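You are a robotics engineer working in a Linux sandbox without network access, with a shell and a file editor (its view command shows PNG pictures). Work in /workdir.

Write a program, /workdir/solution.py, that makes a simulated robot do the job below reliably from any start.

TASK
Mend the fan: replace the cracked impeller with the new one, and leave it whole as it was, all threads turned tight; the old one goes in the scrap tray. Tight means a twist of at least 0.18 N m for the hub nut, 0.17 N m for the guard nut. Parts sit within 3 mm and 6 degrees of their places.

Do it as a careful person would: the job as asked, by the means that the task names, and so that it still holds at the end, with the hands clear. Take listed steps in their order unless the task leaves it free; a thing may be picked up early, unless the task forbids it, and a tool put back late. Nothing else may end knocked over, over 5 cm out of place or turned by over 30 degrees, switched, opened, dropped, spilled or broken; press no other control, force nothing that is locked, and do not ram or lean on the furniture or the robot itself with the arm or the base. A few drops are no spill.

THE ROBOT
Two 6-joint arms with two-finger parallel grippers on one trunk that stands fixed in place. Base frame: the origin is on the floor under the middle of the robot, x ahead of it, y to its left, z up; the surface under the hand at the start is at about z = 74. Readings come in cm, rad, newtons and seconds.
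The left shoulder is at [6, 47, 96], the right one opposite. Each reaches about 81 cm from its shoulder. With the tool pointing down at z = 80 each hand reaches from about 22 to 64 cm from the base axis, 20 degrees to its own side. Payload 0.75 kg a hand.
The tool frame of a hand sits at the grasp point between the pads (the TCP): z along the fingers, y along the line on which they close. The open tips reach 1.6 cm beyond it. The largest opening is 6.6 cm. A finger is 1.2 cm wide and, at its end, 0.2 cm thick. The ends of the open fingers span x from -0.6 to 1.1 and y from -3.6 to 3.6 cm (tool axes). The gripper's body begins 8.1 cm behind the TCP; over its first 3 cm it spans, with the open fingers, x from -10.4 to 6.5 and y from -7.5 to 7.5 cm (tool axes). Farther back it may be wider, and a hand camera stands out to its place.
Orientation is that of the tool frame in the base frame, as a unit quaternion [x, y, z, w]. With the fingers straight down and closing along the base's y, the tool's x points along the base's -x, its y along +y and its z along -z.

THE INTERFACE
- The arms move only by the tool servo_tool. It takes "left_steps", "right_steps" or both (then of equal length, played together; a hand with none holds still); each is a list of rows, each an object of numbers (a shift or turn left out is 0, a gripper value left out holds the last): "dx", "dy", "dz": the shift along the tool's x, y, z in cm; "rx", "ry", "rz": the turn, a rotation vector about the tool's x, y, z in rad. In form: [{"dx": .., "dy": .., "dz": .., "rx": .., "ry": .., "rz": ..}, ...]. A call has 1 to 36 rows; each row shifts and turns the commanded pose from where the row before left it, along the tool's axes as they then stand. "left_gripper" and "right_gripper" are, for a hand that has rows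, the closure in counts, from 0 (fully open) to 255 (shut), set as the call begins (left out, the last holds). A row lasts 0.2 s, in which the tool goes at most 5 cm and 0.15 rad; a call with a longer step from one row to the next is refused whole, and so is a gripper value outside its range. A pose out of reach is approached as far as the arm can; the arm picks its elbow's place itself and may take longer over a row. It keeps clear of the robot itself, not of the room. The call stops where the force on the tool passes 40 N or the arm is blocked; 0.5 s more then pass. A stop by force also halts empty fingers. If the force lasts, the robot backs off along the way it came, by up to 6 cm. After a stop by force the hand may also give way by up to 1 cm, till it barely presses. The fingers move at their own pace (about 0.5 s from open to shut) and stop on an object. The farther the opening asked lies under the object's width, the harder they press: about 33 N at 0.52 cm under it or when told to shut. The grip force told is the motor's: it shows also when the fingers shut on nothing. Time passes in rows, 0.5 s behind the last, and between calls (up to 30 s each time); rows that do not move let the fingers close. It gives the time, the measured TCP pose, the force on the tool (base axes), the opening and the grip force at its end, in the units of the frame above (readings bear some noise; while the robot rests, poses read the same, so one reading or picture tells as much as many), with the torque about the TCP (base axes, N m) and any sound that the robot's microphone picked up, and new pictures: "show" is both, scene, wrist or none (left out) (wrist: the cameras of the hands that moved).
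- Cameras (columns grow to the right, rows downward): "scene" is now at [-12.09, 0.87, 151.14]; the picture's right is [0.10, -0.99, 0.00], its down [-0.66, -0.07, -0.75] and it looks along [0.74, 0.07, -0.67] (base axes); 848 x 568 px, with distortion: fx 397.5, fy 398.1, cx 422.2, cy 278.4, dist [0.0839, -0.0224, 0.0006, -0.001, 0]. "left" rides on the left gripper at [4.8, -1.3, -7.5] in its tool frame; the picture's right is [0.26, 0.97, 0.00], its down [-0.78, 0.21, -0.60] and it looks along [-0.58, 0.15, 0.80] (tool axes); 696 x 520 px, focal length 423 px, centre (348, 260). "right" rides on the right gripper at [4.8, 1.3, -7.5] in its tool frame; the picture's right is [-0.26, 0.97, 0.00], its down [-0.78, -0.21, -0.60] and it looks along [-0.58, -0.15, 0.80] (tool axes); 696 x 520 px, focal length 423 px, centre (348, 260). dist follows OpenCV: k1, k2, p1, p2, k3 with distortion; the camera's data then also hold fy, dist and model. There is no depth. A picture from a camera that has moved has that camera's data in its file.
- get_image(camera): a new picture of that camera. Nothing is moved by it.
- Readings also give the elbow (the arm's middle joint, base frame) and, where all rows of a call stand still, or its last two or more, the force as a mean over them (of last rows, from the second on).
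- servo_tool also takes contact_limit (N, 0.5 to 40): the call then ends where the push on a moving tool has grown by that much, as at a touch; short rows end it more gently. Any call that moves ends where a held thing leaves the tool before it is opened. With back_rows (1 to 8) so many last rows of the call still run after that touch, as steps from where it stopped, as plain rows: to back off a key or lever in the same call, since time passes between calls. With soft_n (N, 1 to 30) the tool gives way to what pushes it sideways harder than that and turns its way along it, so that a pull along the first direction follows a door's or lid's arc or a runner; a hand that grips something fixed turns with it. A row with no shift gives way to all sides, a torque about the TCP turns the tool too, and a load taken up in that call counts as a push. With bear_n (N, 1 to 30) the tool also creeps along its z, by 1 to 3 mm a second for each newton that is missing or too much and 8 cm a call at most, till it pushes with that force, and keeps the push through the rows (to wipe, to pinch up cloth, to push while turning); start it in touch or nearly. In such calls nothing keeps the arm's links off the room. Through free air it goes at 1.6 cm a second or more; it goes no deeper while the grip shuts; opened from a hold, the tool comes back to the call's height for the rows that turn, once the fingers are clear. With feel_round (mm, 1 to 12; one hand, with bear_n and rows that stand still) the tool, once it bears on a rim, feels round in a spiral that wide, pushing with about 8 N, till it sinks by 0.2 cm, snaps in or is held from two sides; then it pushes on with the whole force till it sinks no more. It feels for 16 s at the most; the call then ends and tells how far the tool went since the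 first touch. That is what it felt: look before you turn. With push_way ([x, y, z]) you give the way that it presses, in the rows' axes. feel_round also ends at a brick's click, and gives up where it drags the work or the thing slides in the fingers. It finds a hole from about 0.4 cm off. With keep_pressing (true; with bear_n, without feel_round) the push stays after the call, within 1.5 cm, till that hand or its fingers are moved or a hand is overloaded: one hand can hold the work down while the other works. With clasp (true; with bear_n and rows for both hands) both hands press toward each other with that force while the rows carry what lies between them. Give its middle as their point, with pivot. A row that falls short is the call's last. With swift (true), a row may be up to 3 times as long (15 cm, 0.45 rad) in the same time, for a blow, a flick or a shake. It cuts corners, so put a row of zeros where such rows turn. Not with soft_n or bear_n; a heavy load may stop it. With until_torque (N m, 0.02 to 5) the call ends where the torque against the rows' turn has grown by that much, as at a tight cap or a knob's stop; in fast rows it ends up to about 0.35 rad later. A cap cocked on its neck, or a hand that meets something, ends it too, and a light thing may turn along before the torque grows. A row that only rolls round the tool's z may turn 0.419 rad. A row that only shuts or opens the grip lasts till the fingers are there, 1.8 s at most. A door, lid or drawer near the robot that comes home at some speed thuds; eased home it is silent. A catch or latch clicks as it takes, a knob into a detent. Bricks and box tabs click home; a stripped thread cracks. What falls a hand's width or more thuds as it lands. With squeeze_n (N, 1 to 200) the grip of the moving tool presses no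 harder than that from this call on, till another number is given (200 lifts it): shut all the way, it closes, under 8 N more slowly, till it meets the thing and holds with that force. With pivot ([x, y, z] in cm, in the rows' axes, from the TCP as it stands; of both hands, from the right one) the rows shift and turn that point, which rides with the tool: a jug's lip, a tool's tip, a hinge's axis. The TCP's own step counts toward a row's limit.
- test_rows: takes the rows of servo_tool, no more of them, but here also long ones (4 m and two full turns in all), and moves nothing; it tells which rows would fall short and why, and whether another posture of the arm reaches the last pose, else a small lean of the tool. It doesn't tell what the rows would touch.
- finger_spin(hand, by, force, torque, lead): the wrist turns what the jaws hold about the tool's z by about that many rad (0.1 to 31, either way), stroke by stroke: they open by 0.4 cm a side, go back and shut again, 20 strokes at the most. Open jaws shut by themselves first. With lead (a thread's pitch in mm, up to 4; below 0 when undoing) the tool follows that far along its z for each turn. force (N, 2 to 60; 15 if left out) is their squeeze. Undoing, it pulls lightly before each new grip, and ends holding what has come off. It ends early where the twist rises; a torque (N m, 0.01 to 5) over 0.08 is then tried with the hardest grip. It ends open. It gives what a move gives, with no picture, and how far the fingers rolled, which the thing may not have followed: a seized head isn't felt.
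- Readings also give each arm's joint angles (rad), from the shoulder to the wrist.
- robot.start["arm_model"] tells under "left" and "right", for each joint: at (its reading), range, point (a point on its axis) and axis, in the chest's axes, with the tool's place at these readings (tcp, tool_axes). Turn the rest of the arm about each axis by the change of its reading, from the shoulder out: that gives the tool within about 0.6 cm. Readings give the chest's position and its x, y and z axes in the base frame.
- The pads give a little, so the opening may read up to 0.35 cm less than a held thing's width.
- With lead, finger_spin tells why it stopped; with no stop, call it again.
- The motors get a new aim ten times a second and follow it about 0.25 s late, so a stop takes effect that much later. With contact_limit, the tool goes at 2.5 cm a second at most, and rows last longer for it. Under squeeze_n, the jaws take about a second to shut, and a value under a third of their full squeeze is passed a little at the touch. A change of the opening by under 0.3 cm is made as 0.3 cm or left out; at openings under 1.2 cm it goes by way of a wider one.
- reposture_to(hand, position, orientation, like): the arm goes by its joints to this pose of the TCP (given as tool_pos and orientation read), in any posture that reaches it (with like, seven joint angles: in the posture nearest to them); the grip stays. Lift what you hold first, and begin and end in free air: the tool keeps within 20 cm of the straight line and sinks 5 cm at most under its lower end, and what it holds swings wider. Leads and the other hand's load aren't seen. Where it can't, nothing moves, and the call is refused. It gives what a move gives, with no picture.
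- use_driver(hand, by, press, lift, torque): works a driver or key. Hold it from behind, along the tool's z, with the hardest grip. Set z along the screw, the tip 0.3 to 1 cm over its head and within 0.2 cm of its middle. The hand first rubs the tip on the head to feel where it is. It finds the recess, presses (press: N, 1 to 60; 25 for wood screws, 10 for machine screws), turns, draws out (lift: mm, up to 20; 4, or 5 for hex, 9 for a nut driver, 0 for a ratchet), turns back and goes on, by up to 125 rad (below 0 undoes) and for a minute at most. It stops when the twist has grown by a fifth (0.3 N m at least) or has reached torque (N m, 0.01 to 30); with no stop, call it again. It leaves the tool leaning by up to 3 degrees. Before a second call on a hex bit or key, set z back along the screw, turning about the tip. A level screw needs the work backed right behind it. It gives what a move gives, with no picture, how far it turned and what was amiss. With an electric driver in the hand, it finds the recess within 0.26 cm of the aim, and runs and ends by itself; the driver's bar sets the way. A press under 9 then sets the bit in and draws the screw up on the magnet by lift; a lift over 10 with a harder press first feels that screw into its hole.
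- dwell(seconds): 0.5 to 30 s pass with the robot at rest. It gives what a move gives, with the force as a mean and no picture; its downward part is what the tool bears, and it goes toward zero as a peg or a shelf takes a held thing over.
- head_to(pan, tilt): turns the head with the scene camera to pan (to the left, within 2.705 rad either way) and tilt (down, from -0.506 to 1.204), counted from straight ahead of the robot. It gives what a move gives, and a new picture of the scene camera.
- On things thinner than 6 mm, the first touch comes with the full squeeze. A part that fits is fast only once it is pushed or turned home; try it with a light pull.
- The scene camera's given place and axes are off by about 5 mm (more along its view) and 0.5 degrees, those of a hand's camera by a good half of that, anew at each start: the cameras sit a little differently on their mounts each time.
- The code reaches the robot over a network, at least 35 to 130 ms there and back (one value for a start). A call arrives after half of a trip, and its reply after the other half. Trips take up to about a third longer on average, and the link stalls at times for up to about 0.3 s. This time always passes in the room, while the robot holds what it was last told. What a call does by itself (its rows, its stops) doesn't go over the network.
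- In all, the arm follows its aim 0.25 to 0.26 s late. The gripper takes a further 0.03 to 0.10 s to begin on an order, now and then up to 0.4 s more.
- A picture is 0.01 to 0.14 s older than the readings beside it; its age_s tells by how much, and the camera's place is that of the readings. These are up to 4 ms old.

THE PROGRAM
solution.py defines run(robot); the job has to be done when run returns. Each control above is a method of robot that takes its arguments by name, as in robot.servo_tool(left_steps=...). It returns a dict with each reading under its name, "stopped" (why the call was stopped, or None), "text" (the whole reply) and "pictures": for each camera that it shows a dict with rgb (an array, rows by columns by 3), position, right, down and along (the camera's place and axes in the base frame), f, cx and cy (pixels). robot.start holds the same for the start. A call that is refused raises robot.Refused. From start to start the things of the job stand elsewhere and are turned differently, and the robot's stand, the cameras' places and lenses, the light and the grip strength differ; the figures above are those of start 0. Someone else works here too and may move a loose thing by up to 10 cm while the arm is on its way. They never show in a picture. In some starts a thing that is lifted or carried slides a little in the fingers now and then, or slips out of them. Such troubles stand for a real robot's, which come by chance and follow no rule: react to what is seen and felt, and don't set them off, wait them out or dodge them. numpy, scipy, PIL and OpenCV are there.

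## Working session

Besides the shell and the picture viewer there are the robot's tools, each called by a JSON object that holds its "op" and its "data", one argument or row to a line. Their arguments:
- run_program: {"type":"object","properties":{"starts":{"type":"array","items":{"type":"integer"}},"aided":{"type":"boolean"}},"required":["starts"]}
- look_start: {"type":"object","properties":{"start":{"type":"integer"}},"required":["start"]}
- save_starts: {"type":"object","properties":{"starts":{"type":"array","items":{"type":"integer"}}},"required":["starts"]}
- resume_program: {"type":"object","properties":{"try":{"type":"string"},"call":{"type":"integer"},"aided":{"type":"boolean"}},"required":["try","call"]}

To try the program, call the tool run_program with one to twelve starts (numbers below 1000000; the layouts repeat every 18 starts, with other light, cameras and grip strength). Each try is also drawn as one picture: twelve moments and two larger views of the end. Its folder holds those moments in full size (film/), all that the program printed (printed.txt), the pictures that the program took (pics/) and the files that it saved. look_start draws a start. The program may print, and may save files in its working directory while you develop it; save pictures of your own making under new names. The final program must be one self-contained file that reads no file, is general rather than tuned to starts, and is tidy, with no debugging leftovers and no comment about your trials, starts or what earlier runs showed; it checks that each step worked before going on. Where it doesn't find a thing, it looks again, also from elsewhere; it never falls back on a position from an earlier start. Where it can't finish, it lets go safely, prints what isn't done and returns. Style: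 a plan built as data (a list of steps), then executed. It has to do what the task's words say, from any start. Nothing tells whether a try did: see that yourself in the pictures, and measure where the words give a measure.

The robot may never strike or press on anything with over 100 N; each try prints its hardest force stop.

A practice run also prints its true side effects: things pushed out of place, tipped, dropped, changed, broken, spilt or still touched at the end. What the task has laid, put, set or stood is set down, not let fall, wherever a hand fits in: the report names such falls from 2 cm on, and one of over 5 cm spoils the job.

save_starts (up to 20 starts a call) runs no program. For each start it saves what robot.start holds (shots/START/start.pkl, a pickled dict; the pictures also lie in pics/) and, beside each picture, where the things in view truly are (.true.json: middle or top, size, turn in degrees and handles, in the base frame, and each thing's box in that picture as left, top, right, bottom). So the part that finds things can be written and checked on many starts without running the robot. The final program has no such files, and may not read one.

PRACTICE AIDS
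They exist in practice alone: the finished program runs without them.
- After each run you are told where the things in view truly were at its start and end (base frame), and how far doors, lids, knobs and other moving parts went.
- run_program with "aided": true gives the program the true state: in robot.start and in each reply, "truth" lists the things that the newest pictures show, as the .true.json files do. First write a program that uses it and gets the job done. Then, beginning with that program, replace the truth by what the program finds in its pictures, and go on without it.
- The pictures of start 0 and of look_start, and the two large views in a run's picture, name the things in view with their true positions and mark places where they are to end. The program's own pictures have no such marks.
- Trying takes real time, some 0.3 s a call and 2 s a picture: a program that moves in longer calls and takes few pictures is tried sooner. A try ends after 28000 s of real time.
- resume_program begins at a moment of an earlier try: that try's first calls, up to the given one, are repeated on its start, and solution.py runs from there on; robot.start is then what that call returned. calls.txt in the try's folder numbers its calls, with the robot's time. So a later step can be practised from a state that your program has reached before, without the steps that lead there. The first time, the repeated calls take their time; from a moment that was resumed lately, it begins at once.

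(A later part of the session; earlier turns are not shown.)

```bash
cd /workdir && ls && ls src dev && wc -l src/*.py
```

```text
dev
mk.sh
pics
runs
shots
solution.py
src
src_old
start0
v
dev:
a1.py
a2.py
base.py
base2.py
dbg.py
e1.py
e10.py
e11.py
e12.py
e13.py
e14.py
e15.py
e16.py
e17.py
e18.py
e19.py
e2.py
e20.py
e21.py
e22.py
e23.py
e24.py
e25.py
e26.py
e27.py
e28.py
e29.py
e3.py
e30.py
e31.py
e32.py
e33.py
e34.py
e35.py
e36.py
e37.py
e38.py
e39.py
e4.py
e40.py
e5.py
e6.py
e7.py
e8.py
e9.py
f1.py
f2.py
f3.py
g1.py
g2.py
k1.py
k2.py
k3.py
k4.py
kin0.py
lab.py
ld.py
lib0.py
m1.py
m10.py
m2.py
m3.py
m4.py
m5.py
m6.py
m7.py
m8.py
m9.py
mont.py
mot1.py
poses.pkl
rec.py
s1.py
s2.py
s3.py
s4.py
s5.py
s6.py
sc.py
sh.py
t1.py
t2.py
t3.py
tight.py
top.py
vis0.py

src:
p1_geometry.py
p2_vision.py
p3_shapes.py
p4_hand.py
p5_survey.py
p6_bench.py
p7_job.py
   67 src/p1_geometry.py
  214 src/p2_vision.py
  166 src/p3_shapes.py
  262 src/p4_hand.py
  123 src/p5_survey.py
  255 src/p6_bench.py
  511 src/p7_job.py
 1598 total
```

```bash
cd /workdir && cat src/p1_geometry.py src/p2_vision.py src/p3_shapes.py
```

```text
from collections import namedtuple
from itertools import combinations

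import cv2
import numpy as np
from scipy import ndimage
from scipy.spatial.transform import Rotation

TABLE = 74.0
UP = np.array([0.0, 0.0, 1.0])
TURN = 2 * np.pi
THIRD = TURN / 3
PITCH = 0.1


# ---------------------------------------------------------------- geometry

def pose(p=(0, 0, 0), turn=(0, 0, 0)):
    """A 4 x 4 pose from a place and a rotation vector or matrix."""
    T = np.eye(4)
    turn = np.asarray(turn, float)
    T[:3, :3] = (Rotation.from_matrix(turn) if turn.ndim == 2 else Rotation.from_rotvec(turn)).as_matrix()
    T[:3, 3] = p
    return T


def spin(angle):
    return pose(turn=(0, 0, angle))


def lifted(T, dz):
    return pose((0, 0, dz)) @ T


def apply(T, points):
    return np.asarray(points, float) @ T[:3, :3].T + T[:3, 3]


def rotvec(R):
    return Rotation.from_matrix(R[:3, :3]).as_rotvec()


def difference(A, B):
    """Shift and turn, in the base's axes, that lead from pose B to pose A."""
    return np.r_[A[:3, 3] - B[:3, 3], rotvec(A[:3, :3] @ B[:3, :3].T)]


def nudged(T, step):
    return pose(T[:3, 3] + step[:3], pose(turn=step[3:])[:3, :3] @ T[:3, :3])


def heading(T):
    return np.arctan2(T[1, 0], T[0, 0])


def wrap(angle, period=2 * np.pi):
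    return (angle + period / 2) % period - period / 2


def length(v):
    return float(np.linalg.norm(v))


inverse = np.linalg.inv
DOWNWARD = pose(turn=(np.pi, 0, 0))      # a tool that points down, its x along the x of the thing


# ---------------------------------------------------------------- fitting outlines to pictures

# Points along an outline: place, tangent, outward direction, the radius of a wire (0 for an edge),
# what tells the inside from the outside, and a weight.
Outline = namedtuple("Outline", "points tangents outward radius kind weight")
ANY, BLUE, RED, WHITE, DARK = range(5)


def outline(points, tangents, outward=None, radius=0.0, kind=ANY, weight=1.0):
    ones = np.ones(len(points))
    outward = np.zeros(3) if outward is None else outward
    return Outline(points, tangents * ones[:, None], outward * ones[:, None], radius * ones,
                   (kind * ones).astype(int), weight * ones)


def joined(parts):
    return Outline(*(np.concatenate(field) for field in zip(*parts)))


def only(edges, keep):
    return Outline(*(field[keep] for field in edges))


def placed(T, edges):
    R = T[:3, :3]
    return edges._replace(points=apply(T, edges.points), tangents=edges.tangents @ R.T, outward=edges.outward @ R.T)


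def circle(r, z, count=40, **how):
    a = (np.arange(count) + 0.5) * 2 * np.pi / count
    out = np.c_[np.cos(a), np.sin(a), 0 * a]
    return outline(r * out + z * UP, np.cross(UP, out), out, **how)


def line(a, b, count, **how):
    a, b = np.array(a, float), np.array(b, float)
    return outline(a + (b - a) * ((np.arange(count) + 0.5) / count)[:, None], (b - a) / length(b - a), **how)


def drum(eye, r, bottom, top, count=40, **how):
    """The silhouette of an upright cylinder's two rims, seen from above."""
    rim = circle(r, top, count, **how)
    rim.points[rim.outward @ eye > r, 2] = bottom
    return rim


def behind(eye, points, r, bottom, top, centre=(0, 0)):
    """Which points an upright cylinder hides from the eye."""
    hidden = np.zeros(len(points), bool)
    for z in np.linspace(bottom, top, 7):
        along = (z - points[:, 2]) / (eye[2] - points[:, 2])
        crossing = points + (eye - points) * along[:, None]
        hidden |= (along > 1e-3) & (np.linalg.norm(crossing[:, :2] - centre, axis=1) < r)
    return hidden


class View:
    """A pinhole picture with its camera's pose, and a mask of what is not to be looked at."""

    def __init__(self, picture, camera):
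        self.camera, self.f, self.rgb = camera, picture["f"], picture["rgb"]
        self.centre = np.array([picture["cx"], picture["cy"]]) - 0.5
        tone = cv2.GaussianBlur(np.sqrt(self.rgb.astype(np.float32) + 4), (0, 0), 0.8)
        r, g, b = cv2.split(tone)
        total = r + g + b
        self.tone = tone
        self.insides = cv2.merge([30 * (b - r) / total, 45 * (r - g) / total, 0.5 * b + 15 * (b - r) / total, -total / 3])
        self.masked = np.zeros(tone.shape[:2], np.uint8)
        self.masked[:4] = self.masked[-4:] = self.masked[:, :4] = self.masked[:, -4:] = 1

    def local(self, points):
        return (points - self.camera[:3, 3]) @ self.camera[:3, :3]

    def project(self, points):
        d = self.local(points)
        return self.centre + self.f * d[..., :2] / np.maximum(d[..., 2:], 0.5)

    def on_plane(self, pixels, z):
        rays = np.c_[(np.atleast_2d(pixels) - self.centre) / self.f, np.ones(len(np.atleast_2d(pixels)))] @ self.camera[:3, :3].T
        return self.camera[:3, 3] + rays * ((z - self.camera[2, 3]) / rays[:, 2:])

    def mask(self, pixels, margin=6):
        hull = cv2.convexHull(np.round(pixels).astype(np.int32))
        cv2.fillConvexPoly(self.masked, hull, 1)
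        cv2.polylines(self.masked, [hull], True, 1, 2 * margin)

    def sees(self, points):
        x, y = np.clip(np.round(self.project(points)).astype(int), 0, np.array(self.masked.shape[::-1]) - 1).T
        return (self.masked[y, x] == 0) & (self.local(points)[:, 2] > 2)

    def trace(self, shape, T, clip=True):
        """The outline of a shape at pose T, with its pixels, their outward normals and the wires' half widths."""
        edges = placed(T, shape(apply(inverse(T), self.camera[:3, 3])))
        edges = only(edges, self.sees(edges.points) if clip else self.local(edges.points)[:, 2] > 2)
        pixels = self.project(edges.points)
        along = self.project(edges.points + 0.01 * edges.tangents) - pixels
        normals = along[:, ::-1] * [1, -1] / (np.linalg.norm(along, axis=1)[:, None] + 1e-9)
        normals[((self.project(edges.points + 0.01 * edges.outward) - pixels) * normals).sum(1) < 0] *= -1
        return edges, pixels, normals, edges.radius * self.f / self.local(edges.points)[:, 2]

    def profiles(self, shape, T, reach):
        """How much the picture looks like the outline at each offset across it, from 0 to 1."""
        edges, pixels, normals, half = self.trace(shape, T)
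        if not len(pixels):
            return edges, normals, np.zeros(3), np.zeros((0, 3))
        pad = 2 * int(half.max()) + 4
        steps = np.arange(-2 * reach - pad, 2 * reach + pad + 1) / 2
        beside = (normals[:, ::-1] * [1, -1])[:, None, None] * np.array([-1.5, 0, 1.5])[:, None]
        grid = (pixels[:, None, None] + normals[:, None, None] * steps[:, None, None] + beside).astype(np.float32)
        grid = grid.reshape(len(pixels), -1, 2)

        def slope(image):
            values = cv2.remap(image, grid, None, cv2.INTER_LINEAR, borderMode=cv2.BORDER_REPLICATE)
            return np.gradient(values.reshape(len(pixels), len(steps), 3, -1).mean(2), axis=1)

        rows, index = np.arange(len(pixels))[:, None], np.arange(pad, len(steps) - pad)
        inward, width = -slope(self.insides)[rows[:, 0], :, np.maximum(edges.kind - 1, 0)], np.round(2 * half).astype(int)[:, None]
        wire = np.sqrt(np.maximum(inward[rows, index + width], 0) * np.maximum(-inward[rows, index - width], 0))
        strength = np.where(width > 0, wire, np.maximum(inward[rows, index], 0))
        strength = np.where(edges.kind[:, None] == ANY, np.linalg.norm(slope(self.tone)[rows, index], axis=2), strength)
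        return edges, normals, steps[index], strength / (strength + 0.2)

    def match(self, shape, T, reach):
        """For each point of the outline: the offset to the picture's edge, its weight, and its slope by the pose."""
        edges, normals, steps, strength = self.profiles(shape, T, reach + 1)
        rows = np.arange(len(normals))
        best = (strength * np.exp(-0.25 * (steps / reach) ** 2))[:, 1:-1].argmax(1) + 1
        before, peak, after = (strength[rows, best + k] for k in (-1, 0, 1))
        offset = steps[best] + 0.25 * np.clip((before - after) / np.minimum(before - 2 * peak + after, -1e-9), -2, 2)
        d = self.local(edges.points)
        pull = np.c_[normals, -(normals * d[:, :2]).sum(1) / d[:, 2]] * (self.f / d[:, 2:]) @ self.camera[:3, :3].T
        return offset, np.clip(2.5 * peak - 0.4, 0, 1), edges.weight, np.c_[pull, np.cross(edges.points - T[:3, 3], pull)]


Fit = namedtuple("Fit", "pose support count")


def refine(sights, T, spread, reaches=(8, 6, 4, 3, 2, 2), prior=None):
    """Pulls a pose onto the edges of (view, shape) pairs; spread is the doubt in its six parts (cm and rad, base axes)."""
    prior = T if prior is None else prior
    doubt = 1 / np.square(spread)
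    for reach in reaches:
        offset, clear, weight, slope = (np.concatenate(x) for x in zip(*(v.match(s, T, reach) for v, s in sights)))
        step, known = np.zeros(6), difference(T, prior)
        for scale in (0.6 * reach, 0.4 * reach, 0.25 * reach, 0.25 * reach):
            w = clear * weight / (1 + ((offset - slope @ step) / scale) ** 2) / max(1, reach / 3)
            step = np.linalg.solve(slope.T @ (slope * w[:, None]) + np.diag(doubt), slope.T @ (w * offset) - doubt * known)
        T = nudged(T, step)
    agree = clear * (np.abs(offset - slope @ step) < 1.2)
    return Fit(T, float((agree * weight).sum() / (weight.sum() + 1e-9)), len(offset))


def search(view, shape, guesses, reach, keep=3):
    """The best few of some guessed poses, each slid across the picture by up to reach pixels."""
    blur = 1.5
    slopes = [np.concatenate([cv2.Sobel(cv2.GaussianBlur(image, (0, 0), blur), -1, *order) / 8
                              for image in (view.tone.mean(2, keepdims=True).repeat(2, 2), view.insides)], axis=2)[..., 1:]
              for order in ((1, 0), (0, 1))]
    shifts = np.stack(np.meshgrid(*[np.arange(-reach, reach + 1, 3)] * 2), -1)
    limit = np.array(view.masked.shape[::-1]) - 1
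    found = []
    for T in guesses:
        edges, pixels, normals, half = view.trace(shape, T, clip=False)
        near = np.all((pixels > -reach) & (pixels < limit + reach), axis=1)
        normals[(half > 0) & (np.arange(len(half)) % 2 > 0)] *= -1
        pixels = pixels + normals * np.where(half > 0, np.maximum(half, blur), 0)[:, None]
        edges, pixels, normals = only(edges, near), pixels[near], normals[near]
        x, y = np.moveaxis(np.clip(np.round(pixels).astype(int) + shifts[:, :, None], 0, limit), -1, 0)
        slope = slopes[0][y, x, edges.kind] * normals[:, 0] + slopes[1][y, x, edges.kind] * normals[:, 1]
        strength = np.where(edges.kind == ANY, np.abs(slope), np.maximum(-slope, 0))
        score = ((strength / (strength + 0.15) - 0.2) * (view.masked[y, x] == 0)) @ edges.weight
        peaks = np.argwhere(score == ndimage.maximum_filter(score, 5))
        for i, j in sorted(peaks, key=lambda ij: -score[tuple(ij)])[:keep]:
            middle = edges.points.mean(0) if len(pixels) else T[:3, 3]
            there = view.on_plane(view.project(middle) + shifts[i, j], middle[2])[0]
            found.append((score[i, j], pose(there - middle) @ T))
    return [T for _, T in sorted(found, key=lambda f: -f[0])[:keep]]


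def locate(view, shape, guess, spread, reach=30, turns=(0,), lifts=(0,)):
    """Finds a shape near a guessed pose: a coarse search, then the refinement that the edges bear out best."""
    guesses = [lifted(guess, dz) @ spin(a) for a in turns for dz in lifts]
    fits = [refine([(view, shape)], T, spread) for T in [guess] + search(view, shape, guesses, reach)]
    return max(fits, key=lambda fit: (fit.support - 0.2) * fit.count)


# ---------------------------------------------------------------- the hand's fingers and camera

FINGER_TIP = 1.755


def finger_edges(opening):
    """For each finger: the two corners of its tip, and the directions in which its edges run back."""
    for side in (-1, 1):
        y = side * (opening / 2 - 0.01)
        yield (np.array([0.727, y, FINGER_TIP]), np.array([-0.251, y, FINGER_TIP]), np.array([0, side * 0.213, 0]),
               np.array([0.207, side * 0.419, -1]), np.array([-0.343, side * 0.092, -1]))


def fingers(opening):
    parts = []
    for front, back, thickness, outer, rear in finger_edges(opening):
        parts += [line(front, back, 16), line(back + 0.1 * rear, back + 2 * rear, 25),
                  line(front + thickness + 0.1 * outer, front + thickness + 2 * outer, 25)]
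    return lambda eye: joined(parts)


def mask_fingers(view, tool, opening):
    for front, back, thickness, outer, rear in finger_edges(opening):
        tips = view.project(apply(tool, [front + thickness, back, front]))
        farther = view.project(apply(tool, [front + thickness + outer, back + rear]))
        view.mask(np.r_[tips, tips[:2] + 40 * (farther - tips[:2])])


# ---------------------------------------------------------------- the parts, each upright on its own foot (cm)

class D:
    post_r = 9.9
    plate, plate_top = 10.95, 0.7
    nut_r, nut_neck, nut_head, nut_top, nut_seat, ridges = 1.22, 0.8, 1.05, 2.15, 10.6, 18
    ring_r = [3.0, 4.1, 5.2, 6.3, 7.4, 8.4]
    ring_z = [12.82, 12.82, 12.71, 12.375, 11.73, 10.64]
    wire, spoke = 0.14, 0.195
    knob_r, knob_foot, knob_top = 1.97, 12.48, 14.26
    rim_in, rim_out, rim_top = 8.112, 8.427, 10.14
    lug_half, lug_end = 1.06, 10.77
    stud_r, stud_face, stud_top = 0.3, 0.205, 11.35
    hub_nut_r, hub_nut_neck, hub_nut_head, hub_nut_top, hub_seat = 1.474, 1.1, 1.08, 2.11, 9.91
    hub_r, hub_top, hub_foot, shaft_top = 2.15, 4.1, 5.8, 10.88
    hub_face, hub_side, bore = 1.953, 3.9, 0.437
    blade_r = [2.6, 5.0, 7.4, 7.37, 7.37, 7.37, 7.37, 6.4, 5.2]
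    blade_a = [-0.177, -0.059, 0.0, -0.22, -0.44, -0.66, -0.889, -0.952, -1.022]
    blade_z = [2.07, 1.97, 1.89, 1.69, 1.32, 0.99, 0.65, 0.61, 0.54]
    eyelet_r, eyelet_top = 0.9, 10.56
    tray_x, tray_y, tray_floor, tray_belly, tray_top = 9.95, 9.2, 0.4, 1.3, 3.45


def post(k, z=0.0):
    return spin(k * THIRD) @ pose((D.post_r, 0, z))


def mounted(T, shape):
    back = inverse(T)
    return lambda eye: placed(T, shape(apply(back, eye)))


def together(*shapes):
    return lambda eye: joined([shape(eye) for shape in shapes])


def guard_nut(eye):
    return drum(eye, D.nut_r, D.nut_head, D.nut_top, 36, kind=BLUE, weight=2.0)


def hub_nut(eye):
    return drum(eye, D.hub_nut_r, D.hub_nut_head, D.hub_nut_top, 40, kind=RED, weight=2.0)


def hub(eye):
    face, side = circle(D.hub_face, D.hub_top, 36), circle(D.hub_r, D.hub_side, 36)
    return joined([face, only(side, side.outward @ eye > 0), circle(D.bore, D.hub_top, 16, kind=DARK, weight=2.0)])


def blade_corners():
    return np.c_[D.blade_r * np.cos(D.blade_a), D.blade_r * np.sin(D.blade_a), D.blade_z]


def blades(eye):
    corners = blade_corners()
    blade = joined([line(a, b, 5) for a, b in zip(corners, corners[1:])])
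    edges = joined([placed(spin(k * 2 * np.pi / 5), blade) for k in range(5)])
    return only(edges, ~behind(eye, edges.points, D.hub_r + 0.1, 0, D.hub_top))


impeller = together(hub, blades)


def lug(eye):
    """A lug and its stud, in the frame of their post."""
    root, end = D.rim_out + 0.15 - D.post_r, D.lug_end - D.post_r
    corners = [(x, side * D.lug_half, D.rim_top) for x, side in ((root, -1), (end, -1), (end, 1), (root, 1))]
    return joined([line(a, b, 10) for a, b in zip(corners, corners[1:])] + [circle(D.stud_face, D.stud_top, 12)])


def frame(eye):
    rim = [circle(D.rim_out, D.rim_top, 90), circle(D.rim_in, D.rim_top, 90)]
    return joined(rim + [placed(post(k), lug(eye)) for k in range(3)] + [plate(eye)])


def slab(eye, halves, foot, top, corner, kind):
    """The silhouette of a flat box without its corners, seen from above."""
    sides = []
    for k in range(4):
        x, y = halves[k % 2], halves[1 - k % 2] - corner
        side = placed(spin(k * np.pi / 2), line((x, -y, top), (x, y, top), 36, outward=np.array([1, 0, 0]), kind=kind))
        if side.outward[0] @ eye > x:
            side.points[:, 2] = foot
        sides.append(side)
    return joined(sides)


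def plate(eye):
    edges = slab(eye, (D.plate, D.plate), 0, D.plate_top, 0, BLUE)
    return only(edges, ~behind(eye, edges.points, 8.8, 5, 11.5))


def tray(eye):
    return slab(eye, (D.tray_x, D.tray_y), D.tray_belly, D.tray_top, 1.5, RED)


def guard(eye):
    """The guard, in the frame of the fan that it sits on."""
    parts = [circle(r, z, int(10 * r), radius=D.wire, kind=DARK) for r, z in zip(D.ring_r, D.ring_z)]
    bends = np.c_[D.ring_r, np.zeros(6), D.ring_z]
    spoke = joined([line(a + 0.25 * (b - a), a + 0.75 * (b - a), 3, radius=D.spoke, kind=DARK) for a, b in zip(bends, bends[1:])])
    wires = joined(parts + [placed(spin(k * np.pi / 3), spoke) for k in range(6)])
    wires = only(wires, ~behind(eye, wires.points, D.knob_r + 0.2, D.knob_foot, D.knob_top))
    return joined([wires, drum(eye, D.knob_r, D.knob_foot, D.knob_top, 40)])


def eyelet(eye):
    rim = drum(eye, D.eyelet_r, D.rim_top, D.eyelet_top, 24, kind=DARK, weight=2.0)
    return only(rim, rim.outward[:, 0] > -0.9)


def stud(eye):
    """A stud that stands out of its eyelet, with what shows of the lug."""
    edges = lug(eye)
    edges = only(edges, ~behind(eye, edges.points, D.eyelet_r + 0.15, D.rim_top, D.eyelet_top))
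    shoulder = circle(D.stud_r, D.stud_top - 0.1, 16, kind=WHITE, weight=2.0)
    across = np.cross(UP, eye) / length(eye[:2])
    sides = [line(D.stud_r * out + 10.8 * UP, D.stud_r * out + 11.2 * UP, 4, outward=out, kind=WHITE, weight=2.0)
             for out in (across, -across)]
    return joined([edges, only(shoulder, shoulder.outward @ eye < 0)] + sides)


GUARD_SEAT = pose((0, 0, D.rim_top))
loose_guard = mounted(inverse(GUARD_SEAT), together(guard, *(mounted(post(k), eyelet) for k in range(3))))


def knurl(view, T):
    """By how much a guard nut at pose T has to be turned for its ridges to meet those in the picture; None if they don't show."""
    def far_rim(eye):
        rim = circle(D.nut_r, D.nut_top - 0.05, 180, kind=BLUE)
        return only(rim, rim.outward @ eye < -0.15 * length(eye[:2]))

    offset, clear, _, _ = view.match(far_rim, T, 5)
    if clear.sum() < 25:
        return None
    out = view.trace(far_rim, T)[0].outward @ T[:3, :3]
    around = np.arctan2(out[:, 1], out[:, 0])
    waves = np.array([wave(n * around) for n in (D.ridges, 1, 2) for wave in (np.cos, np.sin)] + [np.ones(len(out))]).T
    weight = clear
    for _ in range(3):
        parts = np.linalg.lstsq(waves * weight[:, None], offset * weight, rcond=None)[0]
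        weight = clear / (1 + ((offset - waves @ parts) / 0.8) ** 2)
    return np.arctan2(parts[1], parts[0]) / D.ridges if length(parts[:2]) > 0.3 else None


# Groups of points whose convex hulls cover a part, to mask it out of a picture while it is held.

def rings(r, *heights):
    return np.concatenate([circle(r, z, 16).points for z in heights])


def guard_hulls():
    hulls = [rings(D.knob_r, D.knob_foot, D.knob_top)] + [apply(post(k), rings(D.eyelet_r, D.rim_top, D.eyelet_top)) for k in range(3)]
    bends = np.c_[[D.knob_r] + D.ring_r, np.zeros(7), D.ring_z[:1] + D.ring_z]
    wires = [circle(r, z, 30).points[np.arange(-1, 30)] for r, z in zip(D.ring_r, D.ring_z)]
    for wire in wires + [apply(spin(k * np.pi / 3), bends) for k in range(6)]:
        hulls += list(np.stack([wire[1:], wire[:-1]], 1))
    return [hull - D.rim_top * UP for hull in hulls]


NUT_HULLS = [np.r_[rings(D.nut_r, D.nut_head, D.nut_top), rings(D.nut_neck, 0)]]
HUB_NUT_HULLS = [np.r_[rings(D.hub_nut_r, D.hub_nut_head, D.hub_nut_top), rings(D.hub_nut_neck, 0)]]
IMPELLER_HULLS = [rings(D.hub_r, 0, D.hub_top)] + [apply(spin(k * 2 * np.pi / 5), np.r_[blade_corners(), [[1.6, -1.5, 0.3], [2.1, -0.3, 2.1]]])
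                                                   for k in range(5)]
PLATE_CORNERS = D.plate * np.array([[1, 1, 0], [-1, 1, 0], [-1, -1, 0], [1, -1, 0]])
FAN_HULLS = [PLATE_CORNERS, np.r_[rings(9.2, 0, 12), rings(3, D.knob_top)]] + [apply(post(k), rings(1.4, 0, 13)) for k in range(3)]
```

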